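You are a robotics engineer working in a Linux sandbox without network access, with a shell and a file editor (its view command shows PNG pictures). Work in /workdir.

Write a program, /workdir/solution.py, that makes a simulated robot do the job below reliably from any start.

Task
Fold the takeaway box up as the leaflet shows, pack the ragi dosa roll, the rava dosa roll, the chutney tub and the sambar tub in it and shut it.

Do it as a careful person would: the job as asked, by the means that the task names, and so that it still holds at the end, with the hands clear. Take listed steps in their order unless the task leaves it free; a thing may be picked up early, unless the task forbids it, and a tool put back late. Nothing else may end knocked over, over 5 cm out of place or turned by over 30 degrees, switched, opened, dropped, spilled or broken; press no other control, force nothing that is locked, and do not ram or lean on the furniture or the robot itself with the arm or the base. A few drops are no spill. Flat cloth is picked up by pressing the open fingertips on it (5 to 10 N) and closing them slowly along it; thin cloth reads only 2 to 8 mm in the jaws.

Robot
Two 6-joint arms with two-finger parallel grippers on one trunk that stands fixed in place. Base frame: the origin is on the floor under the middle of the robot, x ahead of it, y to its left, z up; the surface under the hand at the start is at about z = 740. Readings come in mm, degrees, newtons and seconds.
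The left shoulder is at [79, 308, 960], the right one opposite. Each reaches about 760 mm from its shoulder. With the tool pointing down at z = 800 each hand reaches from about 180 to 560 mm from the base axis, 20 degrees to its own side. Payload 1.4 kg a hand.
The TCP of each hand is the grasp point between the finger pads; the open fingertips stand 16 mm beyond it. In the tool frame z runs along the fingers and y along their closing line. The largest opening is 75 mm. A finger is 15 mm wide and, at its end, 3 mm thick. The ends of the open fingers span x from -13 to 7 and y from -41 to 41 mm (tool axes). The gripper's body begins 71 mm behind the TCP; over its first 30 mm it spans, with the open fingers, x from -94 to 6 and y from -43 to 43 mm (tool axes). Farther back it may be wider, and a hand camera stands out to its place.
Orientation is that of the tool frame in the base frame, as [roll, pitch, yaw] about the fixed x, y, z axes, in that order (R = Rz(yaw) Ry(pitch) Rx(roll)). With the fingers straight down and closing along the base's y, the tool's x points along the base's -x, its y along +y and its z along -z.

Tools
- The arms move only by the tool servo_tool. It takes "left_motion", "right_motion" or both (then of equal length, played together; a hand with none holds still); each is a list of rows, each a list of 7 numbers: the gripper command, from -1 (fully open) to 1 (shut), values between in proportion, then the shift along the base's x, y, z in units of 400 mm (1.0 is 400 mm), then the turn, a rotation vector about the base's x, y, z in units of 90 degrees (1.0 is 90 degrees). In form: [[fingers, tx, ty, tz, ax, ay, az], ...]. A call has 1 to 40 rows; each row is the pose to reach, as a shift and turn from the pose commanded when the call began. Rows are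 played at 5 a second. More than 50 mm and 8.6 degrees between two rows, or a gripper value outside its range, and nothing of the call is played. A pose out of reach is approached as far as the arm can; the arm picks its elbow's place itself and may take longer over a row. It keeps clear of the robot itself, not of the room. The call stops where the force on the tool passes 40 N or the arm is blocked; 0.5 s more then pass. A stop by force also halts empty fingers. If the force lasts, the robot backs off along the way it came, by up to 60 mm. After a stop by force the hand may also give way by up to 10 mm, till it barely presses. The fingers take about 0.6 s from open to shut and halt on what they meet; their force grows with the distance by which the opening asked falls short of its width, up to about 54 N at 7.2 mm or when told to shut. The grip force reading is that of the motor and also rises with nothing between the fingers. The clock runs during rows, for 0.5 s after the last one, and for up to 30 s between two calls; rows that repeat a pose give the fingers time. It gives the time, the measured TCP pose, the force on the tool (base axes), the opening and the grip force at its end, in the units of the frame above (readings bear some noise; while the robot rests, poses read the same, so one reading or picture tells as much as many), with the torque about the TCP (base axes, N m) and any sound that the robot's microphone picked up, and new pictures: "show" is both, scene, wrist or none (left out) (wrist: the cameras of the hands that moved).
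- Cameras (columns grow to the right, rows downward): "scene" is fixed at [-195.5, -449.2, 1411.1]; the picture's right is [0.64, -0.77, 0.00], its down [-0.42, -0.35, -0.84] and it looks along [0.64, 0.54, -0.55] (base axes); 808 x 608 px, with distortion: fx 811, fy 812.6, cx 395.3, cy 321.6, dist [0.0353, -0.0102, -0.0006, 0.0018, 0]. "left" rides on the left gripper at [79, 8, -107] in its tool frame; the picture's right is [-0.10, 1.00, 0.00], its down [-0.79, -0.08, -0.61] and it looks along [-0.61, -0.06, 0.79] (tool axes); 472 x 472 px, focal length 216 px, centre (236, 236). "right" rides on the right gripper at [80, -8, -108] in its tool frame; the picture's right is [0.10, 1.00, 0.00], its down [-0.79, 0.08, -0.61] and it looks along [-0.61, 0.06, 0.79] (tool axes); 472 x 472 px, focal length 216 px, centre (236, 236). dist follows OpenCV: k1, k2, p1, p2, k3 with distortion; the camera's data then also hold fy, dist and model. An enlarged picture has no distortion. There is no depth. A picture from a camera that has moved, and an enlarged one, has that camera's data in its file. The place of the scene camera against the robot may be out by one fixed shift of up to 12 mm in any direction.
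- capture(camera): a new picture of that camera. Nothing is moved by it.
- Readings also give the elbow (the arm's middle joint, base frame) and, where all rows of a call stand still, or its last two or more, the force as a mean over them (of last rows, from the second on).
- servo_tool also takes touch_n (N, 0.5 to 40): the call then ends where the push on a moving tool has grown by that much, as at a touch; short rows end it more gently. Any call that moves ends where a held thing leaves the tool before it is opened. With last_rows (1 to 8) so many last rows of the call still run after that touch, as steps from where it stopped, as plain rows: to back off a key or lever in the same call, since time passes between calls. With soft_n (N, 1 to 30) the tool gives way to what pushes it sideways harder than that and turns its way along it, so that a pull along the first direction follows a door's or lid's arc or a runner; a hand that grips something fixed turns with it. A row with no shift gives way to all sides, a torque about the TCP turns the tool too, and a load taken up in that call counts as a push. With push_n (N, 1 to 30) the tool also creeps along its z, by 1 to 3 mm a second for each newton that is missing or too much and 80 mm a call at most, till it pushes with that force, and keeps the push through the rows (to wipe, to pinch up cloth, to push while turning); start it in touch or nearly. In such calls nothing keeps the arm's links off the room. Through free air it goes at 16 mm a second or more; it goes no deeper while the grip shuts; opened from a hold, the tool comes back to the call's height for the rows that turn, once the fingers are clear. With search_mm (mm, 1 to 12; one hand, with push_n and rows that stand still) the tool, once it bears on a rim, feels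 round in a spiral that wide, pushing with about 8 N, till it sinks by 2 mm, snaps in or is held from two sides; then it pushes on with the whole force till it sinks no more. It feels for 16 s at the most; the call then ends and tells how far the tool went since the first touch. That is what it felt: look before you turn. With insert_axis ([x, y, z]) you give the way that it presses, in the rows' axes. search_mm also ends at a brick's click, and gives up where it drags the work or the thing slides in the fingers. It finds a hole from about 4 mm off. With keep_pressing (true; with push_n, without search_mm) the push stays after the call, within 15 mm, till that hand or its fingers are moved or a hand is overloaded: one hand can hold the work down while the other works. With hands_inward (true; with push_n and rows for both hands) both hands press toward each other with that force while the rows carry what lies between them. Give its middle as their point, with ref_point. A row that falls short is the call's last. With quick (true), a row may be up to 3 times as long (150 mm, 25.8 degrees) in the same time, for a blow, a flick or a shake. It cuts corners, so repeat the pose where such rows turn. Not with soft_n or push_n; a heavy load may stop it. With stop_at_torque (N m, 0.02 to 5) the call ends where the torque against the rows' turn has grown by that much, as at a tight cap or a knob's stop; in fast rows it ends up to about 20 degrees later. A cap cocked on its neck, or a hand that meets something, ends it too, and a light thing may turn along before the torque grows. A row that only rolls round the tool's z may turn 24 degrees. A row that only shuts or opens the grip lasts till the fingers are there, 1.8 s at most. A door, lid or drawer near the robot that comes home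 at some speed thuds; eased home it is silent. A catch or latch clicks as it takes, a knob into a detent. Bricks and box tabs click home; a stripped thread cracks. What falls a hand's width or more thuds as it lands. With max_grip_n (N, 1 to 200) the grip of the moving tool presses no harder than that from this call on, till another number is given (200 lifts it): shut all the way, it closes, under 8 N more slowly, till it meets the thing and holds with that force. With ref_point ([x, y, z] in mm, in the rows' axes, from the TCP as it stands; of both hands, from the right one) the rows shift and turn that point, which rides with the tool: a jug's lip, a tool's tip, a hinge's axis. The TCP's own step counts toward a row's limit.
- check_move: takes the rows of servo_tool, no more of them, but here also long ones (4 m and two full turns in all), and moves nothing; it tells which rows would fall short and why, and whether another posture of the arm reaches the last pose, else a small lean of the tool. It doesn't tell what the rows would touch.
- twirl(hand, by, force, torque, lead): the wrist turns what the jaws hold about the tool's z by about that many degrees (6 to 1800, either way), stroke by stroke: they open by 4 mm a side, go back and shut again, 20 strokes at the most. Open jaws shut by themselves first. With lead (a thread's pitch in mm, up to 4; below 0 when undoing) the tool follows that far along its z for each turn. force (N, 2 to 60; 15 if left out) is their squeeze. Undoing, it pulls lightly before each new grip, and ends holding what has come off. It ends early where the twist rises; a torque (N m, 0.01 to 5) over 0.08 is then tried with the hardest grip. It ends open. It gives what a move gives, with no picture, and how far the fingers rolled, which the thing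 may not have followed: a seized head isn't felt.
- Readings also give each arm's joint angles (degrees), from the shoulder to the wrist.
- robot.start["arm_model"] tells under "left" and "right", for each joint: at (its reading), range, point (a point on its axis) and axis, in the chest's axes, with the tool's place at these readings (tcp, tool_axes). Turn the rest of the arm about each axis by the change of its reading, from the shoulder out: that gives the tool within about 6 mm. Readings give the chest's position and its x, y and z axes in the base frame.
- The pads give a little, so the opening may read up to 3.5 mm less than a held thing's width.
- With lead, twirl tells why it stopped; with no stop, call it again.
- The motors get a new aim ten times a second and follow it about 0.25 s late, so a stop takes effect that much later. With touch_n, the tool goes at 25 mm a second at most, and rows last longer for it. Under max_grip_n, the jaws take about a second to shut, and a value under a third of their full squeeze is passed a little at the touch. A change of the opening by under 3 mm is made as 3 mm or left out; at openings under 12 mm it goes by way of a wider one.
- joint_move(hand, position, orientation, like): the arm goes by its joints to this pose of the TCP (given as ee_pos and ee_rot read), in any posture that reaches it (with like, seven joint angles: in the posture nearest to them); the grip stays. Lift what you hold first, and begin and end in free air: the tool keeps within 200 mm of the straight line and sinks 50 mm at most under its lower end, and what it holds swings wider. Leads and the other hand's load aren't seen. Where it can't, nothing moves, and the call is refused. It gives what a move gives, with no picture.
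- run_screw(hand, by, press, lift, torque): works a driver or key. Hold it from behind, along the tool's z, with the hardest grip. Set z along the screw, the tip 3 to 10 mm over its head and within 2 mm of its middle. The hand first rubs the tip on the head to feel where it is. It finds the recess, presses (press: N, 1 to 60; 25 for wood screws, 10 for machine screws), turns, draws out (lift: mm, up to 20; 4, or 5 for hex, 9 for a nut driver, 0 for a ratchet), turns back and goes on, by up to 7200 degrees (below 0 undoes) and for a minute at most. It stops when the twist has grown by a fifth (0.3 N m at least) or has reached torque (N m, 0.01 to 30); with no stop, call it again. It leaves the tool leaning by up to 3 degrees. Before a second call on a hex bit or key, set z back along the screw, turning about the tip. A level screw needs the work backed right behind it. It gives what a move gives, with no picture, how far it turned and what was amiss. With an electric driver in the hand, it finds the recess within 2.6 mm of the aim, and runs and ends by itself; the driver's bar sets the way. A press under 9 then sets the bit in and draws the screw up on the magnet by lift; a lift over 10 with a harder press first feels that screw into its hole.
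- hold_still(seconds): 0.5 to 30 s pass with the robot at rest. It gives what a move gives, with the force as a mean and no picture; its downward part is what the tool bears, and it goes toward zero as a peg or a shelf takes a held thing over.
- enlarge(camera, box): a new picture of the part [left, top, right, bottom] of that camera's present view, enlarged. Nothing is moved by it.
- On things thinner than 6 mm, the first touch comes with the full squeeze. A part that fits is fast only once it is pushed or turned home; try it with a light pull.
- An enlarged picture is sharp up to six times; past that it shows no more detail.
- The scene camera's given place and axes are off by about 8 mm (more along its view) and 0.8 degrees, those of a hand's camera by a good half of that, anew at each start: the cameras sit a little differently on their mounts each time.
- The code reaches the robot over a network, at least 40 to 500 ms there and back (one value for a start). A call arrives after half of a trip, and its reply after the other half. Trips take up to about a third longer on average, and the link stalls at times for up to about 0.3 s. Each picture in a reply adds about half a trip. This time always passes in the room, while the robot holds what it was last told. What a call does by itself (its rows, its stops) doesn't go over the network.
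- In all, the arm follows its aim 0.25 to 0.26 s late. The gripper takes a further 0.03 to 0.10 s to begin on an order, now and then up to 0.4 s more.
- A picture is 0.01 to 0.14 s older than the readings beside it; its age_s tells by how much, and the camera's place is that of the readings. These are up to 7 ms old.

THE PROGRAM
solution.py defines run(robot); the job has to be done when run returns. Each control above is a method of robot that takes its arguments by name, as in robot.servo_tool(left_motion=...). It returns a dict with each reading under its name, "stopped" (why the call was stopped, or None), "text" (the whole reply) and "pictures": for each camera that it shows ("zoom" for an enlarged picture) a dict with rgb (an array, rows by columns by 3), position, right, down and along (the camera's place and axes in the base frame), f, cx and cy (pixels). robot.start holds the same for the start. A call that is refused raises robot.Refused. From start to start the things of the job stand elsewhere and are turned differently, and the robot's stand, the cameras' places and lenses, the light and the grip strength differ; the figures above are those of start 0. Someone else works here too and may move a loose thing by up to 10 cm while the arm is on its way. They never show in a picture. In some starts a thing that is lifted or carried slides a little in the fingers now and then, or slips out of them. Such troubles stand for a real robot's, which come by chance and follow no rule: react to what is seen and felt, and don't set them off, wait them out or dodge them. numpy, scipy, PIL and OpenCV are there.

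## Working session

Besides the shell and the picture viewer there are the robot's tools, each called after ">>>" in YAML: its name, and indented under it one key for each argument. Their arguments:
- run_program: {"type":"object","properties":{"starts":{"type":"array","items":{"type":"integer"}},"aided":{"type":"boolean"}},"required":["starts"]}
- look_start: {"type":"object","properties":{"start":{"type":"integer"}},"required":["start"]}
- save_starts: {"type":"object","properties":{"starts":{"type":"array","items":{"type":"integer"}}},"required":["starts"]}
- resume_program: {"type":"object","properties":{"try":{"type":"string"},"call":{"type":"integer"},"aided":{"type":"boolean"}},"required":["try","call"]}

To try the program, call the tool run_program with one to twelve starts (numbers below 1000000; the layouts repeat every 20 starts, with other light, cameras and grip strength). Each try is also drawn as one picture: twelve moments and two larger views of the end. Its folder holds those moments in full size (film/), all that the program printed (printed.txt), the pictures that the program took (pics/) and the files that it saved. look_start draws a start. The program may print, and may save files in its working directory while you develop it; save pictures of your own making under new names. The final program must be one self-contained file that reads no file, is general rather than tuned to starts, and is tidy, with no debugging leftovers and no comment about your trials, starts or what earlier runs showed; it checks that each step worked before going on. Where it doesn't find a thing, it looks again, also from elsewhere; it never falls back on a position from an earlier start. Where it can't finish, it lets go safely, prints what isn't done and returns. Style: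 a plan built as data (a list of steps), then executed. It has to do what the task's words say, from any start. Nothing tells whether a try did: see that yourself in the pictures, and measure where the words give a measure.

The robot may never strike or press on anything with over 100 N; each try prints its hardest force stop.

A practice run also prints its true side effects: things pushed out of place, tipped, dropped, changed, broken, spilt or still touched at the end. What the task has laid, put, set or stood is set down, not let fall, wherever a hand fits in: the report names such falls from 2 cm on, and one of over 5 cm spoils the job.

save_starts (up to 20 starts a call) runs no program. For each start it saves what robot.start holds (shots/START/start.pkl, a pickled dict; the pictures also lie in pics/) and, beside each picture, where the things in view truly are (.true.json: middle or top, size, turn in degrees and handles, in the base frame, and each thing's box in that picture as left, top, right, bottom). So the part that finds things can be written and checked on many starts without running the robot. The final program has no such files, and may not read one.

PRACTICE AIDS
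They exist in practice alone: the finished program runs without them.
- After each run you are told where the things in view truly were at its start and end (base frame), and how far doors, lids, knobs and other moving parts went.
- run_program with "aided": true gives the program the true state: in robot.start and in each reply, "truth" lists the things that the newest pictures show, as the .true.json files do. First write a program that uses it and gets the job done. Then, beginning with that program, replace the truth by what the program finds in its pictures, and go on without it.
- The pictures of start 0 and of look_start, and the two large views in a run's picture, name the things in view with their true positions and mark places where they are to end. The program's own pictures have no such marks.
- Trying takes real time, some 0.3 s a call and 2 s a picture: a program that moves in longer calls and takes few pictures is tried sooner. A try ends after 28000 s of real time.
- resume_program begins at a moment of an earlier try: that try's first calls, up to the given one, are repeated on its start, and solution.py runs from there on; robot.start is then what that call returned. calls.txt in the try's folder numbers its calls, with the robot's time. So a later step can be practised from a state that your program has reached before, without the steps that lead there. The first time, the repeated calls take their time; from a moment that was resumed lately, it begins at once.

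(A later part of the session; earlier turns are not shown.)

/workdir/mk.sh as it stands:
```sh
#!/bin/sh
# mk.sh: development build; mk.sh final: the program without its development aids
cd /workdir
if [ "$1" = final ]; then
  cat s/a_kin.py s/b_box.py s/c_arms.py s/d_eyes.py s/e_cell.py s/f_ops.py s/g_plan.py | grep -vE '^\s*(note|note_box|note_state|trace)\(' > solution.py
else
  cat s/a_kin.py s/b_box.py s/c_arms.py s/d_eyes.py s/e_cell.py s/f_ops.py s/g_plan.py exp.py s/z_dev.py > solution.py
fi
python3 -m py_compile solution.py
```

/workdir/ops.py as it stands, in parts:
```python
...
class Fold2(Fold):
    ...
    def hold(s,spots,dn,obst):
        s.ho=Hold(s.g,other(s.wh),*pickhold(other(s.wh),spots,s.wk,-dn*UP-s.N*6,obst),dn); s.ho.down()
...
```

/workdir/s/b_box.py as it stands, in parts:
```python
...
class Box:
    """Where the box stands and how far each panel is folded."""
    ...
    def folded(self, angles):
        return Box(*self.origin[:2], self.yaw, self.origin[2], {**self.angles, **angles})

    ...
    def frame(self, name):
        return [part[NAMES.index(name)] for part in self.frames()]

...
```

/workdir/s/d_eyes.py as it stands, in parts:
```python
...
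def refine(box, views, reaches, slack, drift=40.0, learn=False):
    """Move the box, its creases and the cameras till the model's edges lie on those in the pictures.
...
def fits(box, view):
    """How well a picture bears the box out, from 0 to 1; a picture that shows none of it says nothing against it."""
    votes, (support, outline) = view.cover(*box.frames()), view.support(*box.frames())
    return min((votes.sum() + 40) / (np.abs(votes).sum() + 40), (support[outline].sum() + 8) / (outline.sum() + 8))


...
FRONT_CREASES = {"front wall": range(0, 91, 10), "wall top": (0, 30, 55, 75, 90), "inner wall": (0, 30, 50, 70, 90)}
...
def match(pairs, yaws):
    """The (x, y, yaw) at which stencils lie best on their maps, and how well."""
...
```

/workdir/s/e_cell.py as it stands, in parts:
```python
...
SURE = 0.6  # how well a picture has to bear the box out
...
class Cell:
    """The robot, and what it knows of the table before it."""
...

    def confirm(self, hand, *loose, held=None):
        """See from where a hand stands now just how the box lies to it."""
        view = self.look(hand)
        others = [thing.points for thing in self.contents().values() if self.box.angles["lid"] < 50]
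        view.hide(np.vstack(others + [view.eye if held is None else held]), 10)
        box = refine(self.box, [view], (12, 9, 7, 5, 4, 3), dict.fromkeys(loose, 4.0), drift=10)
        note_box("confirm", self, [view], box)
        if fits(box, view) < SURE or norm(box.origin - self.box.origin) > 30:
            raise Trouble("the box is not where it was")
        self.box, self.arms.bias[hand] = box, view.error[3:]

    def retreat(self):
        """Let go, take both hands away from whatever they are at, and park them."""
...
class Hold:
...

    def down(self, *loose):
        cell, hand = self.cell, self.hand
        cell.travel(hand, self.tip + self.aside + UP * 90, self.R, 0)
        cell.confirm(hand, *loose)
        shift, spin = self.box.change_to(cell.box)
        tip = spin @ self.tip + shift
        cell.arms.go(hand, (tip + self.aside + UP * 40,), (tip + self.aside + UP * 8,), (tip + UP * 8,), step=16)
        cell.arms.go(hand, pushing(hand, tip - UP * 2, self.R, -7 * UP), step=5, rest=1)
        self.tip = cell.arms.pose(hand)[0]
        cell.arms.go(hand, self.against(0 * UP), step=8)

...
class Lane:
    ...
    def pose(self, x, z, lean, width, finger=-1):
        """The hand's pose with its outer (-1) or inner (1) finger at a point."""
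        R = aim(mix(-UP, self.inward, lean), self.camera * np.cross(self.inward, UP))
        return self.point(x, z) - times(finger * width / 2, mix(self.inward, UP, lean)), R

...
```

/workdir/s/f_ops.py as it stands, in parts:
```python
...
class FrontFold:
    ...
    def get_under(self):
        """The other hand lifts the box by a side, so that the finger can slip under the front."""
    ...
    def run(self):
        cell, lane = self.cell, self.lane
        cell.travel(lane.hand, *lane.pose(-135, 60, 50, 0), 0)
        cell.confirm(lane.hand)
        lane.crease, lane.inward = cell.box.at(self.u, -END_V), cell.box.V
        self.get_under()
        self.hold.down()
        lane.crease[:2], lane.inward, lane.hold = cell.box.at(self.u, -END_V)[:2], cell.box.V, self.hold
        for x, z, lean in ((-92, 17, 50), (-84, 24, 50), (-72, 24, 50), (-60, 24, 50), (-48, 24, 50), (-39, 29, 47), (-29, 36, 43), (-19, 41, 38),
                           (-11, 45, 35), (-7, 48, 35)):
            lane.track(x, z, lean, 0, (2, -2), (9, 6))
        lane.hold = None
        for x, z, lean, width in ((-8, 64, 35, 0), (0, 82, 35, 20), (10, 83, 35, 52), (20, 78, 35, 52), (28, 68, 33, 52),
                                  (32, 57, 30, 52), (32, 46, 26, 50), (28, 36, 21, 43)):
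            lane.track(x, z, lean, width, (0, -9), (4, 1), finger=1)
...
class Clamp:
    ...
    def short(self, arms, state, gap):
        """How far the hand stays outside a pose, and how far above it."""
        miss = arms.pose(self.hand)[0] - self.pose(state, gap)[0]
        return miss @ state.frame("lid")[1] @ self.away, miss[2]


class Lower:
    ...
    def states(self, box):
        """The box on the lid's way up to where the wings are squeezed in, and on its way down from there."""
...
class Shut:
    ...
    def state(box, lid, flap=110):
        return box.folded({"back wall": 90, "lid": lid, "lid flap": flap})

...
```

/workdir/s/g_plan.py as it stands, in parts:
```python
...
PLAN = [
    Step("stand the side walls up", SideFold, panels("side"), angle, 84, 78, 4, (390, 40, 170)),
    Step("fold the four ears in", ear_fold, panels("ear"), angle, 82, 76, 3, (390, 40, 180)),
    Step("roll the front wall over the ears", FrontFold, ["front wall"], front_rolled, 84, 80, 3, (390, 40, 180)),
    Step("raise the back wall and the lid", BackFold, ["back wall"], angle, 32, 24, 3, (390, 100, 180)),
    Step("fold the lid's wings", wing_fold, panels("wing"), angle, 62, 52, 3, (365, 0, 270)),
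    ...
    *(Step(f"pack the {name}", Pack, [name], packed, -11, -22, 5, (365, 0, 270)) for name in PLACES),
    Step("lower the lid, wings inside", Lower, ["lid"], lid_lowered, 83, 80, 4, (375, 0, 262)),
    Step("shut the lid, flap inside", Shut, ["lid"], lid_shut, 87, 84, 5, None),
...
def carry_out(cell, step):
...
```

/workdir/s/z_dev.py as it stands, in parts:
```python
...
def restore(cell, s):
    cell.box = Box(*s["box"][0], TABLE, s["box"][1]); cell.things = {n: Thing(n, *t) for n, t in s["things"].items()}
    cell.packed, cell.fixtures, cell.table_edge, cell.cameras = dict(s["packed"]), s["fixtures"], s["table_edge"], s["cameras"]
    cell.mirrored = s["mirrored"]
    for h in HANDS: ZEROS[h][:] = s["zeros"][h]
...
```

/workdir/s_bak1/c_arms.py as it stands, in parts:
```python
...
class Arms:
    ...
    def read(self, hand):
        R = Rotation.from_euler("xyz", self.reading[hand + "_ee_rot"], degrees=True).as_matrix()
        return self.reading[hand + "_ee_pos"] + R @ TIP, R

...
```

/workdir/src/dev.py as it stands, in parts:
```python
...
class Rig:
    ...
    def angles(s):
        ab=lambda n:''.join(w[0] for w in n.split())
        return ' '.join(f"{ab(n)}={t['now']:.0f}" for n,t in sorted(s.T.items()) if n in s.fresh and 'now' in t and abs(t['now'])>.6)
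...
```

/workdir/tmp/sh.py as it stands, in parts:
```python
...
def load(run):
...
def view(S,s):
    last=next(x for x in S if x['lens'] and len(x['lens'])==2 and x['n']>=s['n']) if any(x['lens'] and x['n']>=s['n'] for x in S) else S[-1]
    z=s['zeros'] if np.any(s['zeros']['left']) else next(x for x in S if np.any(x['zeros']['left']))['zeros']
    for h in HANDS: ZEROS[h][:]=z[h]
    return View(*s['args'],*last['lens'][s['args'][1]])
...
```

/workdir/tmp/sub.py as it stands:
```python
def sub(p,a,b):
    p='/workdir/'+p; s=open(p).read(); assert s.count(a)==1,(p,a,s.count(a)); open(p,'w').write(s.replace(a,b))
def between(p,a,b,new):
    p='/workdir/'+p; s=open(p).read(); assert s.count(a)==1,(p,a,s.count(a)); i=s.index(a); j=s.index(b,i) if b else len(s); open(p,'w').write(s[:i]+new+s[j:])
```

```bash
cd /workdir && cat tmp/sh.py | head -60; grep -B3 -A1 "not where it was" runs/072_start0/printed.txt | head; grep "confirm" runs/072_start0/detail.txt | tail -9 | cut -c1-220;  grep "confirm" runs/072_start12/detail.txt | grep "\[0\.[45]" | cut -c1-220
```

```text
"""load the shots of a run: views(run, a, b)"""
import sys,pickle,os,time
os.chdir('/workdir')
src=open('/workdir/solution.py').read(); G={}; exec(src,G); globals().update({k:v for k,v in G.items() if not k.startswith('__')})
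def load(run):
    import glob
    f=glob.glob(f'runs/{run}*/shots.pkl' if '_' not in run else f'runs/{run}/shots.pkl')[0]; S=pickle.load(open(f,'rb'))
    files=sorted(glob.glob(f[:-9]+'pics/*_left.png')+glob.glob(f[:-9]+'pics/*_right.png'),key=lambda p:int(os.path.basename(p).split('_')[0]))[-len(S):]
    class Lazy(dict):
        def __missing__(d,k): return cv2.imread(d['file'])[...,::-1]
    for s,p in zip(S,files):
        if 'rgb' not in s['args'][0]: s['args']=(Lazy(s['args'][0],file=p),*s['args'][1:])
    return S
def view(S,s):
    last=next(x for x in S if x['lens'] and len(x['lens'])==2 and x['n']>=s['n']) if any(x['lens'] and x['n']>=s['n'] for x in S) else S[-1]
    z=s['zeros'] if np.any(s['zeros']['left']) else next(x for x in S if np.any(x['zeros']['left']))['zeros']
    for h in HANDS: ZEROS[h][:]=z[h]
    return View(*s['args'],*last['lens'][s['args'][1]])
def views(S,a,b):
    return [view(S,s) for s in S if a<=s['n']<=b]
def draw(s,v,box=None,scale=1.5):
    im=np.ascontiguousarray(s['args'][0]['rgb'][...,::-1]); im=cv2.resize(im,None,fx=scale,fy=scale)
    if box is not None:
        _,_,px,_,ol=v.edges(*box.frames())
        for p,o in zip(px,ol): cv2.circle(im,(p*scale).astype(int).tolist(),1,(0,255,0) if o else (255,128,0),-1)
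    cv2.putText(im,str(s['n'])+s['args'][1][0],(4,16),0,0.55,(255,255,255),2)
    return im
def sheet(ims,cols,name='tmp/m.png'):
    while len(ims)%cols: ims.append(ims[0]*0)
    cv2.imwrite(name,np.vstack([np.hstack(ims[i:i+cols]) for i in range(0,len(ims),cols)]))
def tbox(s):
    k=s['known']; b=k['takeaway box']
    return Box(*b['centre'][:2],b['yaw'],740,{n:k[n]['now'] for n in NAMES if n in k and 'now' in k[n]})
if __name__=='__main__':
    S=load(sys.argv[1]); a,b=int(sys.argv[2]),int(sys.argv[3]); ims=[]
    sel=[s for s in S if a<=s['n']<=b]
    for i,s in enumerate(sel):
        v=view(S,s); fit=next((x['fit'] for x in S if x['n']>=s['n'] and 'fit' in x),None)
        box=fit and Box(*fit[0],740,fit[1])
        if box: refine(box,[v],(5,4,3),{},drift=0.1)
        ims.append(draw(s,v,box,float(sys.argv[4]) if len(sys.argv)>4 else 1))
    sheet(ims,min(len(ims),4 if len(ims)>4 else 2 if len(ims)==4 else 3))
149s rs 90 (89) | 221s ls 89 (89) | 280s rfe 88 (90) | 334s lbe 74 (74) | 381s lbe 78 (78) | 449s lbe 92 (92) | 496s lfe 8 (5) | 552s lfe 85 (87) | 619s rbe 45 (45) | 690s rbe 90 (89) | front wall: the box is not where it was
756s fw -2 (0) | front wall: the box is not where it was
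804s fw -1 (0) | front wall: the box is not where it was
852s fw -2 (0) | Stopped, as it did not come out as it should. Not done: roll the front wall over the ears; raise the back wall and the lid; fold the lid's wings; fold the lid's flap; pack the ragi dosa roll; pack the rava dosa roll; pack the chutney tub; pack the sambar tub; lower the lid, wings inside; shut the lid, flap inside
[357 t=710] confirm [314.  83. 170.] [ 3.6 -6.3 -0. ] [0.75] [ 0.5  0.4 -0.1 -0.3 -0.2 -1.9] rs=90 rfe=88 rbe=90 ls=91 llw=-5(0) lfe=85 lbe=92
[364 t=719] confirm [310.  83. 169.] [ 0.  -5.5 -0.7] [0.83] [ 0.  -0.1  0.   0.3 -0.1 -0.9] rs=90 rfe=88 rbe=90 ls=91 llw=-5 lfe=85 lbe=92
[373 t=733] confirm [310.  83. 169.] [-0.1 -5.1 -0.6] [0.51] [-0.5  0.3 -0.   0.   0.  -4.1] rs=90 rfe=88 rbe=90 ls=92 llw=-5 lfe=85 lbe=92
[386 t=759] confirm [313.  83. 170.] [ 2.3 -5.4 -0.1] [0.78] [ 0.5  0.4 -0.1 -0.3  0.  -1.3] wt=3 iw=5(1) rs=91 rfe=88 rbe=90 ls=90 llw=-5(0) lfe=85 lbe=91
[393 t=768] confirm [310.  84. 169.] [-1.4 -4.2 -0.7] [0.79] [ 0.  -0.   0.   0.3 -0.1 -1.4] wt=3 iw=5(1) rs=91 rfe=88 rbe=90 ls=90 llw=-5 lfe=85 lbe=91
[402 t=781] confirm [309.  83. 169.] [-2.7 -4.8 -0.9] [0.49] [-0.6  0.4  0.   0.   0.1 -3.1] wt=3 iw=5(2) rs=90 rfe=88 rbe=90 ls=90 llw=-5 lfe=85 lbe=91
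[415 t=807] confirm [315.  82. 170.] [ 2.6 -6.2 -0.3] [0.77] [ 0.5  0.4 -0.1 -0.3  0.1 -1.1] iw=4 lf=-4(0) rs=91 rfe=88 rbe=90 ls=90 llw=-4(0) lfe=85 lbe=91
[422 t=816] confirm [311.  83. 169.] [-1.  -5.  -0.7] [0.8] [ 0.   0.   0.   0.3 -0.1 -1.2] iw=4 lf=-4 rs=91 rfe=88 rbe=90 ls=90 llw=-4 lfe=85 lbe=91
[431 t=829] confirm [312.  83. 169.] [-2.7 -5.2 -0.7] [0.54] [-0.7  0.3  0.  -0.1  0.  -3.3] iw=4 lf=-4 rs=91 rfe=88 rbe=90 ls=90 llw=-4 lfe=85 lbe=91
[341 t=682] confirm [388.  34. 180.] [-10.2  -2.7  -0.7] [0.58] [-0.8  0.1  0.  -0.3  0.1 -5.2] rs=91 rfe=91 rbe=91 ls=91 llw=-3 lfe=83(87) lbe=87
```

```bash
cd /workdir && cat > tmp/t1.py <<'E'
import sys; sys.path.insert(0,'/workdir/tmp')
from sh import *
import glob,re
for run in sorted(glob.glob('runs/072_*')):
    run=run[5:]; S=load(run)
    det=open(f'runs/{run}/detail.txt').read().split('\n')
    idx=[i for i,l in enumerate(det) if 'arrange front wall' in l]
    for i in idx:
        conf=[l for l in det[i+1:i+40] if ' confirm ' in l]
        k=3 if not det[i].endswith('None') else 2
        n=int(re.match(r'\[(\d+)',conf[k]).group(1))
        s=[s for s in S if s['n']<n][-1]; out=[]
        for fw,loose in ((0,{}),(9,{'front wall':4.}),(12,{'front wall':4.}),(11,{'front wall':8.})):
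            v=view(S,s); b=Box(*s['box'][0],740,s['box'][1]).folded({'front wall':fw})
            b=refine(b,[v],(12,9,7,5,4,3),loose,drift=10); t=s['known']['takeaway box']
            out.append(f"{fits(b,v):.2f} fw={b.angles['front wall']:.0f} {(b.origin[:2]-t['centre'][:2]).round()} z{v.error[5]:.0f}")
        print(run,n,' | '.join(out),[round(s['known'][n]['now']) for n in FRONT_CREASES],s['known']['takeaway box']['centre'][2])
E
python3 tmp/t1.py
```

```text
072_start0 373 0.51 fw=0 [-0. -5.] z-4 | 0.64 fw=10 [-0. -5.] z-4 | 0.62 fw=11 [-0. -5.] z-4 | 0.63 fw=10 [-0. -5.] z-4 [3, 2, 2] 747.0
072_start0 402 0.53 fw=0 [-3. -5.] z-3 | 0.66 fw=9 [-3. -5.] z-3 | 0.65 fw=10 [-3. -4.] z-3 | 0.66 fw=10 [-3. -5.] z-3 [3, 2, 2] 748.0
072_start0 431 0.57 fw=0 [-3. -5.] z-4 | 0.70 fw=9 [-3. -5.] z-3 | 0.69 fw=10 [-3. -5.] z-2 | 0.70 fw=9 [-3. -5.] z-3 [3, 2, 1] 748.0
072_start10 440 0.60 fw=0 [2. 2.] z-6 | 0.70 fw=7 [2. 2.] z-5 | 0.69 fw=8 [1. 2.] z-5 | 0.70 fw=7 [2. 2.] z-5 [2, 1, 0] 746.0
072_start12 341 0.59 fw=0 [-10.  -3.] z-5 | 0.67 fw=10 [-11.  -3.] z-5 | 0.64 fw=12 [-11.  -3.] z-4 | 0.65 fw=11 [-11.  -3.] z-4 [3, 2, 2] 748.0
072_start12 369 0.64 fw=0 [-11.  -4.] z-5 | 0.74 fw=9 [-11.  -4.] z-5 | 0.70 fw=11 [-12.  -5.] z-3 | 0.72 fw=10 [-12.  -4.] z-4 [3, 2, 2] 748.0
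072_start15 309 0.78 fw=0 [3. 7.] z-4 | 0.83 fw=8 [3. 6.] z-4 | 0.82 fw=10 [3. 6.] z-4 | 0.83 fw=7 [3. 6.] z-4 [3, 2, 1] 747.0
072_start17 323 0.62 fw=0 [-14.   4.] z-4 | 0.78 fw=11 [-14.   4.] z-5 | 0.76 fw=12 [-14.   4.] z-4 | 0.76 fw=12 [-14.   4.] z-4 [3, 2, 1] 748.0
072_start5 296 0.74 fw=0 [-3. -6.] z-5 | 0.80 fw=8 [-3. -6.] z-5 | 0.80 fw=10 [-3. -6.] z-5 | 0.81 fw=8 [-3. -6.] z-5 [3, 1, 1] 747.0
072_start6 395 0.77 fw=0 [ 3. -0.] z-6 | 0.83 fw=8 [ 3. -0.] z-6 | 0.83 fw=10 [ 3. -0.] z-6 | 0.83 fw=9 [ 3. -0.] z-6 [3, 2, 1] 747.0
072_start8 316 0.65 fw=0 [1. 6.] z-5 | 0.75 fw=8 [1. 5.] z-5 | 0.74 fw=8 [1. 5.] z-4 | 0.75 fw=7 [1. 5.] z-5 [2, 1, 1] 747.0
072_start8 388 0.64 fw=-0 [3. 7.] z-2 | 0.64 fw=9 [3. 6.] z-3 | 0.64 fw=12 [3. 6.] z-3 | 0.64 fw=11 [3. 6.] z-3 [90, 91, 89] 742.0
```

```bash
cd /workdir && for s in 12 17; do grep -o "\(confirm\|survey\) \[[^]]*\] \[[^]]*\]" runs/072_start$s/detail.txt | awk 'NR%3==0' | sed 's/confirm/c/; s/survey/s/; s/\.//g; s/  */ /g' | tr '\n' ' ' | cut -c1-1100; echo; done
```

```text
c [403 97 179] [-92 -27 -08] c [402 98 179] [-10 -32 -11] c [404 100 178] [-86 -22 -06] s [373 100 172] [-87 -31 -05] c [388 37 180] [-125 -47 -12] c [387 43 179] [-106 02 -1 ] c [390 42 181] [-71 08 -05] c [388 41 180] [-9 -05 -14] c [386 39 180] [-11 -16 -08] c [386 36 181] [-112 -46 -03] c [385 36 181] [-121 -31 -04] c [389 35 181] [-74 -23 -05] s [392 29 181] [-84 -4 -06] s [394 107 181] [-73 -11 -09] c [359 -6 281] [-98 -62 -03] c [346 19 260] [-75 -26 -08] c [341 19 260] [-131 -33 -08] c [353 29 257] [-7 13 -09] c [347 25 258] [-139 -39 -03] s [353 28 258] [-81 -11 -0 ] s [353 28 258] [-84 -12 0 ] s [352 27 258] [-91 -16 01] c [353 30 258] [-82 13 02] s [349 29 257] [-8 -11 -09] c [348 22 255] [-77 -52 03] s [344 17 249] [-87 -17 -07] 

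c [392 -48 23] [-112 2 05] c [390 -48 23] [-129 21 04] c [389 -39 24] [-136 106 08] s [ 372 -105 10] [-121 64 1 ] s [ 373 -102 12] [-127 73 06] s [ 373 -102 11] [-123 68 04] s [ 374 -108 11] [-129 63 09] c [393 -86 0] [-116 49 12] c [394 -86 -0] [-111 51 07] c [390 -85 0] [-147 6 12] c [393 -81 0] [-141 81 03] c [359 -10 -99] [-144 45 11] c [ 361 -7 -100] [-12 78 04] s [346 -2 -91] [-121 62 14] c [365 -42 -80] [-125 06 12] c [367 -40 -81] [-112 45 1 ] c [375 -39 -79] [-95 22 12] s [375 -36 -79] [-88 6 09] c [372 -36 -79] [-12 56 1 ] s [371 -35 -79] [-98 57 09] c [372 -37 -79] [-91 4 11] s [370 -34 -78] [-108 62 05] 
```

```bash
cd /workdir && cat > tmp/e.py <<'E'
import sys; sys.path.insert(0,'/workdir/tmp')
from sub import *
sub('s/f_ops.py','''        """How far the hand stays outside a pose, and how far above it."""
        miss = arms.pose(self.hand)[0] - self.pose(state, gap)[0]
        return miss @ state.frame("lid")[1] @ self.away, miss[2]''','''        """How far the hand stays outside a pose, and how far back along its fingers."""
        tip, R = self.pose(state, gap)
        miss = arms.pose(self.hand)[0] - tip
        return miss @ state.frame("lid")[1] @ self.away, -miss @ R[:, 2]''')
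sub('s/e_cell.py','def confirm(self, hand, *loose, held=None):','def confirm(self, hand, *loose, held=None, sure=SURE):')
sub('s/e_cell.py','if fits(box, view) < SURE or norm','if fits(box, view) < sure or norm')
sub('s/e_cell.py','def down(self, *loose):','def down(self, sure=SURE):')
sub('s/e_cell.py','cell.confirm(hand, *loose)','cell.confirm(hand, sure=sure)')
sub('s/f_ops.py','''        self.get_under()
        self.hold.down()''','''        self.get_under()
        self.hold.down(sure=SURE / 2)  # the box is propped up on the finger''')
E
python3 tmp/e.py
python3 - <<'E'
import pickle
for s in (6,15,5):
    S=pickle.load(open(f'/workdir/runs/072_start{s}/states.pkl','rb'))
    print(s,[(i,n,t[:12]) for i,(n,t,_) in enumerate(S)][-22:])
E
sed -n '655,662p' runs/072_start6/calls.txt | cut -c1-150
```

```text
6 [(7, 261, 'fold the fou'), (8, 285, 'fold the fou'), (9, 316, 'fold the fou'), (10, 338, 'fold the fou'), (11, 369, 'roll the fro'), (12, 447, 'raise the ba'), (13, 492, 'fold the lid'), (14, 523, 'fold the lid'), (15, 554, 'fold the lid'), (16, 578, 'pack the rag'), (17, 598, 'pack the rav'), (18, 618, 'pack the chu'), (19, 638, 'pack the sam'), (20, 658, 'lower the li'), (21, 691, 'lower the li'), (22, 720, 'shut the lid'), (23, 740, 'shut the lid'), (24, 748, 'shut the lid'), (25, 768, 'shut the lid'), (26, 776, 'shut the lid'), (27, 784, 'shut the lid'), (28, 792, 'shut the lid')]
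15 [(2, 144, 'fold the fou'), (3, 176, 'fold the fou'), (4, 199, 'fold the fou'), (5, 223, 'fold the fou'), (6, 246, 'fold the fou'), (7, 269, 'fold the fou'), (8, 292, 'roll the fro'), (9, 362, 'raise the ba'), (10, 407, 'fold the lid'), (11, 438, 'fold the lid'), (12, 460, 'fold the lid'), (13, 482, 'fold the lid'), (14, 505, 'fold the lid'), (15, 528, 'pack the rag'), (16, 548, 'pack the rav'), (17, 569, 'pack the chu'), (18, 578, 'pack the chu'), (19, 598, 'pack the sam'), (20, 618, 'lower the li'), (21, 639, 'lower the li'), (22, 668, 'lower the li'), (23, 689, 'lower the li')]
5 [(2, 130, 'fold the fou'), (3, 162, 'fold the fou'), (4, 186, 'fold the fou'), (5, 209, 'fold the fou'), (6, 232, 'fold the fou'), (7, 255, 'fold the fou'), (8, 278, 'roll the fro'), (9, 348, 'raise the ba'), (10, 393, 'fold the lid'), (11, 424, 'fold the lid'), (12, 447, 'fold the lid'), (13, 478, 'fold the lid'), (14, 509, 'fold the lid'), (15, 532, 'fold the lid'), (16, 554, 'pack the rag'), (17, 577, 'pack the rav'), (18, 600, 'pack the chu'), (19, 623, 'pack the sam'), (20, 646, 'lower the li'), (21, 667, 'lower the li'), (22, 688, 'lower the li'), (23, 709, 'lower the li')]
655 1299.1 s servo_tool
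656 1302.9 s servo_tool
657 1303.1 s capture
658 1306.8 s servo_tool
659 1311.1 s servo_tool
660 1314.1 s servo_tool
661 1314.3 s capture
662 1315.8 s servo_tool
```

```bash
cd /workdir && cat > tmp/mkexp.sh <<'X'
#!/bin/sh
# mkexp.sh RUN CALL FIRST_STEP [N_STEPS] : exp.py that goes on from a saved state
cat > /workdir/exp.py <<E


def run(robot):
    cell = Cell(robot)
    restore(cell, [s for n, _, s in pickle.load(open("/workdir/runs/$1/states.pkl", "rb")) if n == $2][0])
    try:
        for step in PLAN[$3:][:${4:-99}]:
            carry_out(cell, step)
    except Trouble as trouble:
        print("stopped", trouble)
        cell.retreat()
E
/workdir/mk.sh
X
chmod +x tmp/mkexp.sh; tmp/mkexp.sh 072_start6 658 10; sed -i 's/lid_lowered, 83, 80, 4, (375, 0, 262)/lid_lowered, 83, 80, 4, (385, 0, 268)/' s/g_plan.py; ./mk.sh
```

```text
(no output)
```

>>> resume_program:
  try: "072_start6"
  call: 658
  aided: true

```text
start 6: the program ran to its end; ended at 1447 s after 67 calls; force stops 0; side effects: none; picture: runs/073_start6/film.png
truly, at the start (base frame, mm): takeaway box middle [321.0, 159.0, 741.0], turned 171.0 degrees; ragi dosa roll middle [362.0, -323.0, 756.0], turned 116.0 degrees; takeaway box inside top [321.0, 158.0, 743.0], turned 171.0 degrees; rava dosa roll middle [337.0, -268.0, 756.0], turned 113.0 degrees; chutney tub middle [481.0, 442.0, 754.0], turned -121.0 degrees; sambar tub middle [399.0, 592.0, 754.0], turned -62.0 degrees; takeaway box front wall middle [340.0, 281.0, 741.0], turned to -0.0 degrees (shut 90.0, open 0.0); takeaway box wall top middle [344.0, 311.0, 741.0], turned to -0.0 degrees (shut 90.0, open 0.0); takeaway box right front ear middle [223.0, 298.0, 741.0], turned to -0.0 degrees (shut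 90.0, open 0.0); takeaway box inner wall middle [349.0, 340.0, 741.0], turned to -0.0 degrees (shut 90.0, open 0.0); takeaway box right side middle [205.0, 177.0, 741.0], turned to -0.0 degrees (shut 90.0, open 0.0); takeaway box left front ear middle [456.0, 263.0, 741.0], turned to -0.0 degrees (shut 90.0, open 0.0); steel dosa platter middle [350.0, -296.0, 744.0], turned 114.0 degrees; takeaway box left side middle [438.0, 142.0, 741.0], turned to 0.0 degrees (shut 90.0, open 0.0); takeaway box back wall middle [303.0, 38.0, 741.0], turned to -0.0 degrees (shut 90.0, open 0.0); takeaway box right back ear middle [186.0, 56.0, 741.0], turned to 0.0 degrees (shut 90.0, open 0.0)
truly, at the end (base frame, mm): steel dosa platter middle [351.0, -297.0, 744.0], turned 113.0 degrees; takeaway box left side middle [378.0, 116.0, 768.0], turned to 89.4 degrees (shut 90.0, open 0.0); takeaway box left lid wing middle [379.0, 111.0, 772.0], turned to 88.0 degrees (shut 90.0, open 0.0); takeaway box right side middle [340.0, -64.0, 768.0], turned to 89.4 degrees (shut 90.0, open 0.0); takeaway box right lid wing middle [342.0, -60.0, 772.0], turned to 88.0 degrees (shut 90.0, open 0.0); takeaway box wall top middle [268.0, 46.0, 795.0], turned to 85.0 degrees (shut 90.0, open 0.0); takeaway box front wall middle [264.0, 47.0, 768.0], turned to 89.5 degrees (shut 90.0, open 0.0); takeaway box inner wall middle [271.0, 45.0, 769.0], turned to 94.2 degrees (shut 90.0, open 0.0); takeaway box lid flap middle [275.0, 44.0, 769.0], turned to 88.9 degrees (shut 90.0, open 0.0); takeaway box lid middle [364.0, 25.0, 793.0], turned to 91.3 degrees (shut 90.0, open 0.0); leaflet middle [685.0, 240.0, 873.0], turned -75.0 degrees
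truly, parts that move: takeaway box front wall turns from 90 (shut) to 0 (open) degrees: -0 at the start, -0 to 90.5 on the way, 89.5 at the end; takeaway box wall top turns from 90 (shut) to 0 (open) degrees: -0 at the start, -0 to 97.6 on the way, 85 at the end; takeaway box right front ear turns from 90 (shut) to 0 (open) degrees: -0 at the start, -74 to 162.6 on the way, 89.6 at the end; takeaway box inner wall turns from 90 (shut) to 0 (open) degrees: -0 at the start, -0 to 112 on the way, 94.2 at the end; takeaway box right side turns from 90 (shut) to 0 (open) degrees: -0 at the start, -0 to 161.1 on the way, 89.4 at the end; takeaway box left front ear turns from 90 (shut) to 0 (open) degrees: -0 at the start, -78.9 to 157.2 on the way, 89.6 at the end; takeaway box left side turns from 90 (shut) to 0 (open) degrees: 0 at the start, 0 to 161.7 on the way, 89.4 at the end; takeaway box back wall turns from 90 (shut) to 0 (open) degrees: -0 at the start, -0.7 to 90.5 on the way, 89.8 at the end
1350s l 88 (66) | 1406s l 86 (91) | 1447s l 88 (91) |
```

```bash
cd /workdir; grep -v "spot\|lane" runs/073_start6/detail.txt | cut -c1-230; cat runs/073_start6/printed.txt | tail -5 | cut -c1-200
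```

```text
[0 t=1307] arrange lid [360.   16.8 258. ] 17 None
[0 t=1307] lower 13 ('right', 52, 0, [[-0.46, 0.83, 0.31], [-0.7, -0.12, -0.7], [-0.54, -0.54, 0.64]]) ('left', 63, 0.35, [[0.49, 0.66, 0.57], [-0.76, -0.0, 0.65], [0.43, -0.75, 0.5]])
[2 t=1311] confirm [360.  22. 258.] [1.6 0.9 0.3] [0.88] [ 0.3  0.   0.1  0.  -0.5  0.7] fw=88 wt=88 iw=68 bw=41 l=31 lf=70(67) rs=91 rlw=71 rfe=91 rbe=90 ls=90 llw=81 lfe=92 lbe=87
[5 t=1316] confirm [360.  17. 258.] [ 1.9 -4.4 -0.3] [0.82] [ 0.5 -0.  -0.  -0.   0.5  1.1] fw=88 wt=88 iw=68 bw=68(64) l=40(45) lf=70(67) rs=91 rlw=71 rfe=91 rbe=90 ls=90 llw=81 lfe=92 lbe=87
[8 t=1321] down bw=66 lbe=88 llw=117 ls=90 l=42 lf=67 rbe=89 rlw=105 rs=89 wt=85 [358.0, 21.0, 741.0] [359.9  16.6 257.7] [-6.1  1. ] [-9.9 -0.6]
[9 t=1323] down bw=74 lbe=88 llw=118 ls=90 l=45 lf=67 rbe=89 rlw=107 rs=89 wt=85 [358.0, 22.0, 741.0] [359.9  16.6 257.7] [-7.9  0.7] [-10.2  -0.5]
[10 t=1324] down bw=82 lbe=89 llw=117 ls=90 l=47 lf=67 rbe=89 rlw=106 rs=89 wt=85 [357.0, 24.0, 741.0] [356.5  17.4 257.7] [-9.   0.8] [-10.2  -0.7]
[11 t=1326] down lfe=90 llw=118 ls=90 l=49 lf=67 rbe=90 rfe=90 rlw=106 rs=89 wt=85 [357.0, 24.0, 741.0] [353.1  18.1 257.7] [-8.8  1.1] [-11.7   0.6]
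[12 t=1327] down iw=94 lfe=90 llw=119 ls=90 l=55 lf=67 rfe=90 rlw=104 rs=89 wt=85 [356.0, 24.0, 741.0] [349.7  18.9 257.7] [-7.2  3.3] [-13.    0.9]
[13 t=1329] down iw=94 lfe=90 llw=120 ls=90 l=62 lf=67 rfe=90 rlw=104 rs=89 wt=85 [356.0, 24.0, 741.0] [346.2  19.6 257.7] [-7.6  3.8] [-13.3   2.2]
[22 t=1350] survey [356.  21. 257.] [ 1.4 -5.6 -0.8] [0.85, 0.91] fw=88 wt=88 iw=68(94) bw=92 l=65 lf=65 rs=91 rlw=88 rfe=91 rbe=89 ls=91 llw=103(88) lfe=92 lbe=87
[22 t=1350] 1350s l 88 (66)
[22 t=1350] arrange lid [356.4  21.4 257.2] 25 None
[22 t=1350] shut 21 left [  0.  332.8   0. ] 52 [[-0.92, -0.29, 0.26], [0.16, -0.89, -0.43], [0.35, -0.35, 0.87]] [0.0, 0.26, -0.97]
[24 t=1355] confirm [358.  25. 258.] [ 3.1 -1.9 -0.5] [0.89] [-0.3 -0.3  0.  -0.1 -0.3 -3.2] fw=88 wt=88 iw=68 bw=92 l=64 lf=65 rs=92 rlw=88 rfe=91 rbe=89 ls=91 llw=103(88) lfe=92 lbe=87(90)
[29 t=1365] confirm [358.  21. 258.] [ 2.7 -6.5 -0.3] [0.92] [ 0.1  0.1  0.   0.   0.4 -0.7] fw=88 wt=88 iw=68(94) bw=93 l=63 lf=66 rs=92 rlw=88 rfe=91 rbe=89 ls=91 llw=103 lfe=92 lbe=87(90)
[31 t=1370] in bw=89 fw=90 iw=94 lbe=90 l=72 lf=110 rbe=90 rfe=90 rlw=88 wt=85 [359.0, 26.0, 741.0] [-0.2  7.9]
[32 t=1372] in bw=89 fw=90 iw=94 lbe=90 l=76 lf=110 rbe=90 rfe=90 rlw=88 wt=85 [359.0, 26.0, 741.0] [-0.5  8.3]
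[33 t=1373] in bw=89 fw=90 iw=94 lbe=90 lfe=90 l=79 lf=110 rbe=90 rfe=90 wt=85 [359.0, 26.0, 741.0] [-0.7  4.7]
[34 t=1374] in bw=89 fw=90 iw=94 lbe=90 lfe=90 l=81 lf=110 rbe=90 rfe=90 wt=85 [359.0, 26.0, 741.0] [-0.8  3.4]
[35 t=1375] in bw=89 fw=90 iw=94 lbe=90 lfe=90 l=83 lf=110 rbe=90 rfe=90 wt=85 [359.0, 26.0, 741.0] [-1.1 -1.2]
[37 t=1379] off bw=89 fw=90 iw=94 lbe=90 lfe=90 l=83 lf=94 rbe=90 rfe=90 wt=85 [359.0, 26.0, 741.0]
[38 t=1382] home bw=90 fw=90 iw=94 lbe=90 lfe=90 l=91 lf=89 rbe=90 rfe=90 wt=85 [359.0, 26.0, 741.0] [-1.1  0.8 -2.7]
[41 t=1391] free bw=90 lbe=90 llw=88 ls=89 l=91 lf=89 rbe=90 rlw=88 rs=89 wt=85 [359.0, 26.0, 741.0]
[48 t=1406] survey [362.  22. 257.] [ 3.3 -3.8 -0.7] [0.91, 0.94] fw=87 wt=88 iw=67(94) bw=93 l=86 lf=90 rs=94(89) rlw=83(88) rfe=91 rbe=89 ls=93(89) llw=98(88) lfe=92 lbe=87
[48 t=1406] 1406s l 86 (91)
[48 t=1406] arrange lid [362.3  22.2 257.3] 17 None
[48 t=1406] shut 13 left [  0.  332.8   0. ] 63 [[0.93, 0.36, -0.06], [-0.32, 0.88, 0.34], [0.17, -0.3, 0.94]] [0.0, 0.47, -0.88]
[50 t=1411] confirm [364.  25. 257.] [ 5.4 -0.5 -0.5] [0.87] [-0.3 -0.3  0.  -0.2 -0.3 -3. ] fw=87 wt=88 iw=67 bw=93(90) l=86(91) lf=90 rs=94(89) rlw=83(88) rfe=91 rbe=89 ls=93(89) llw=98(88) lfe=92 lbe=87(90)
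[55 t=1419] confirm [361.  18. 258.] [ 2.1 -7.5 -0.2] [0.71] [-0.2  0.1  0.   0.3  0.6 -2.9] fw=87 wt=88 iw=67(94) bw=94(90) l=85(91) lf=90 rs=94 rlw=83 rfe=91 rbe=89 ls=93 llw=98 lfe=92 lbe=87(90)
[56 t=1421] off bw=90 fw=90 iw=94 lbe=90 lfe=90 l=91 lf=89 rbe=90 rfe=90 wt=85 [359.0, 26.0, 741.0]
[57 t=1424] home bw=90 fw=90 iw=94 lbe=90 lfe=90 l=91 lf=89 rbe=90 rfe=90 wt=85 [359.0, 26.0, 741.0] [-2.6  7.3 -3.9]
[60 t=1432] free bw=90 lbe=90 llw=88 ls=89 l=91 lf=89 rbe=90 rlw=88 rs=89 wt=85 [359.0, 26.0, 741.0]
[67 t=1447] survey [360.  22. 257.] [ 1.1 -3.7 -0.6] [0.9, 0.94] fw=89 wt=88 iw=67(94) bw=91 l=88 lf=79(89) rs=94(89) rlw=83(88) rfe=91 rbe=88 ls=93(89) llw=85(88) lfe=92 lbe=86
[67 t=1447] 1447s l 88 (91)
1350s l 88 (66) | 1406s l 86 (91) | 1447s l 88 (91) | 
```

View /workdir/runs/073_start6/film.png

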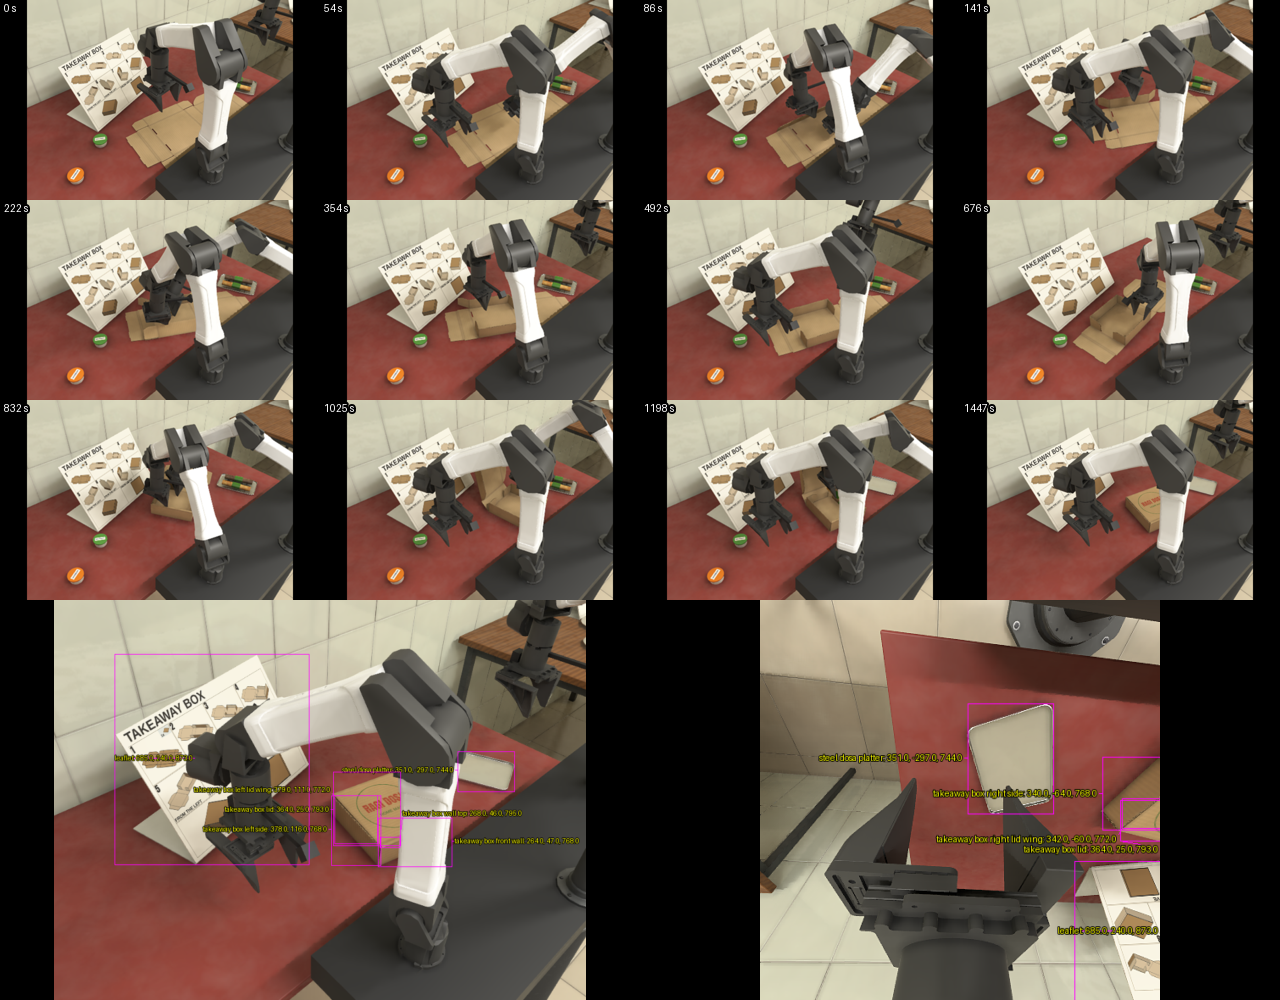

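```bash
cd /workdir && ls && cat mk.sh && wc -l s/*.py exp.py && cat s/g_plan.py
```

```text
__pycache__
exp.py
log.pkl
mk.sh
old
ops.py
pics
runs
s
s_bak1
s_bak2
s_bak3
shots
solution.py
src
start0
tmp
#!/bin/sh
# mk.sh: development build; mk.sh final: the program without its development aids
cd /workdir
if [ "$1" = final ]; then
  cat s/a_kin.py s/b_box.py s/c_arms.py s/d_eyes.py s/e_cell.py s/f_ops.py s/g_plan.py | grep -vE '^\s*(note|note_box|note_state|trace)\(' > solution.py
else
  cat s/a_kin.py s/b_box.py s/c_arms.py s/d_eyes.py s/e_cell.py s/f_ops.py s/g_plan.py exp.py s/z_dev.py > solution.py
fi
python3 -m py_compile solution.py
   184 s/a_kin.py
   103 s/b_box.py
   136 s/c_arms.py
   409 s/d_eyes.py
   380 s/e_cell.py
   742 s/f_ops.py
    92 s/g_plan.py
    82 s/z_dev.py
    11 exp.py
  2139 total


# ---------------------------------------------------------------- the plan

# A step works on its parts, in the order that suits the hands, till each one's progress has reached the aim.
# If that fails in so many tries, the least will do. place: where the box had best stand, front wall to the left.
Step = collections.namedtuple("Step", "what work parts progress aim least tries place")


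def angle(cell, name):
    return cell.box.angles[name]


def front_rolled(cell, name):
    return min(cell.box.angles[crease] + 15 * (crease != "front wall") for crease in FRONT_CREASES)


def lid_lowered(cell, name):
    angles = cell.box.angles
    return min(angles["back wall"] + 8, angles["lid"] + 36, angles["left lid wing"], angles["right lid wing"])


def lid_shut(cell, name):
    angles = cell.box.angles
    return min(angles["lid"], angles["lid flap"] + 10, angles["left lid wing"] + 10, angles["right lid wing"] + 10)


def packed(cell, name):
    return -misplacement(cell, name)


def panels(ending):
    return [name for name in NAMES if name.endswith(ending)]


PLAN = [
    Step("stand the side walls up", SideFold, panels("side"), angle, 84, 78, 4, (390, 40, 170)),
    Step("fold the four ears in", ear_fold, panels("ear"), angle, 82, 76, 3, (390, 40, 180)),
    Step("roll the front wall over the ears", FrontFold, ["front wall"], front_rolled, 84, 80, 3, (390, 40, 180)),
    Step("raise the back wall and the lid", BackFold, ["back wall"], angle, 32, 24, 3, (390, 100, 180)),
    Step("fold the lid's wings", wing_fold, panels("wing"), angle, 62, 52, 3, (365, 0, 270)),
    Step("fold the lid's flap", flap_fold, ["lid flap"], angle, 60, 50, 3, (365, 0, 270)),
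    *(Step(f"pack the {name}", Pack, [name], packed, -11, -22, 5, (365, 0, 270)) for name in PLACES),
    Step("lower the lid, wings inside", Lower, ["lid"], lid_lowered, 83, 80, 4, (385, 0, 268)),
    Step("shut the lid, flap inside", Shut, ["lid"], lid_shut, 87, 84, 5, None),
]


def carry_out(cell, step):
    tries = dict.fromkeys(step.parts, step.tries)
    while todo := [part for part in step.parts if tries[part] and step.progress(cell, part) < step.aim]:
        def best_work(box):
            return max(((step.work(cell, box, part), part) for part in todo), key=lambda pair: pair[0].margin)

        work, part, former = None, todo[0], cell.box
        note_state(cell, step.what)
        try:
            work, part = arrange(cell, best_work, step.place)
            work.run()
            cell.park()
        except Trouble as trouble:
            print(f"{part}: {trouble}")
            cell.retreat()
        tries[part] -= 1
        cell.survey(work.loose if work else (), former)
        if part in PLACES and part not in {**cell.things, **cell.packed}:
            cell.seek(part, [cell.box.origin] + [cell.lost] * (cell.lost is not None))
        note(f"{cell.arms.reading['t']:.0f}s", AB(part), f"{step.progress(cell, part):.0f}", *([f"({TRUTH[part]['now']:.0f})"] if "now" in TRUTH.get(part, {}) else []), same_line=True)
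    if min(step.progress(cell, part) for part in step.parts) < step.least:
        raise Trouble("it did not come out as it should")


def run(robot):
    cell, steps = Cell(robot), list(PLAN)
    try:
        for offset in (0, 60, -50):
            try:
                cell.explore(offset)
                break
            except Trouble as trouble:
                print(f"looking round: {trouble}")
                cell.retreat()
        else:
            raise Trouble("the things of the job were not found")
        cell.mirrored = abs(wrap(cell.box.yaw)) < 90
        while steps:
            carry_out(cell, steps[0])
            steps.pop(0)
        print("The box is folded, packed and shut.")
    except Trouble as trouble:
        cell.retreat()
        print(f"Stopped, as {trouble}. Not done: " + "; ".join(step.what for step in steps))
```

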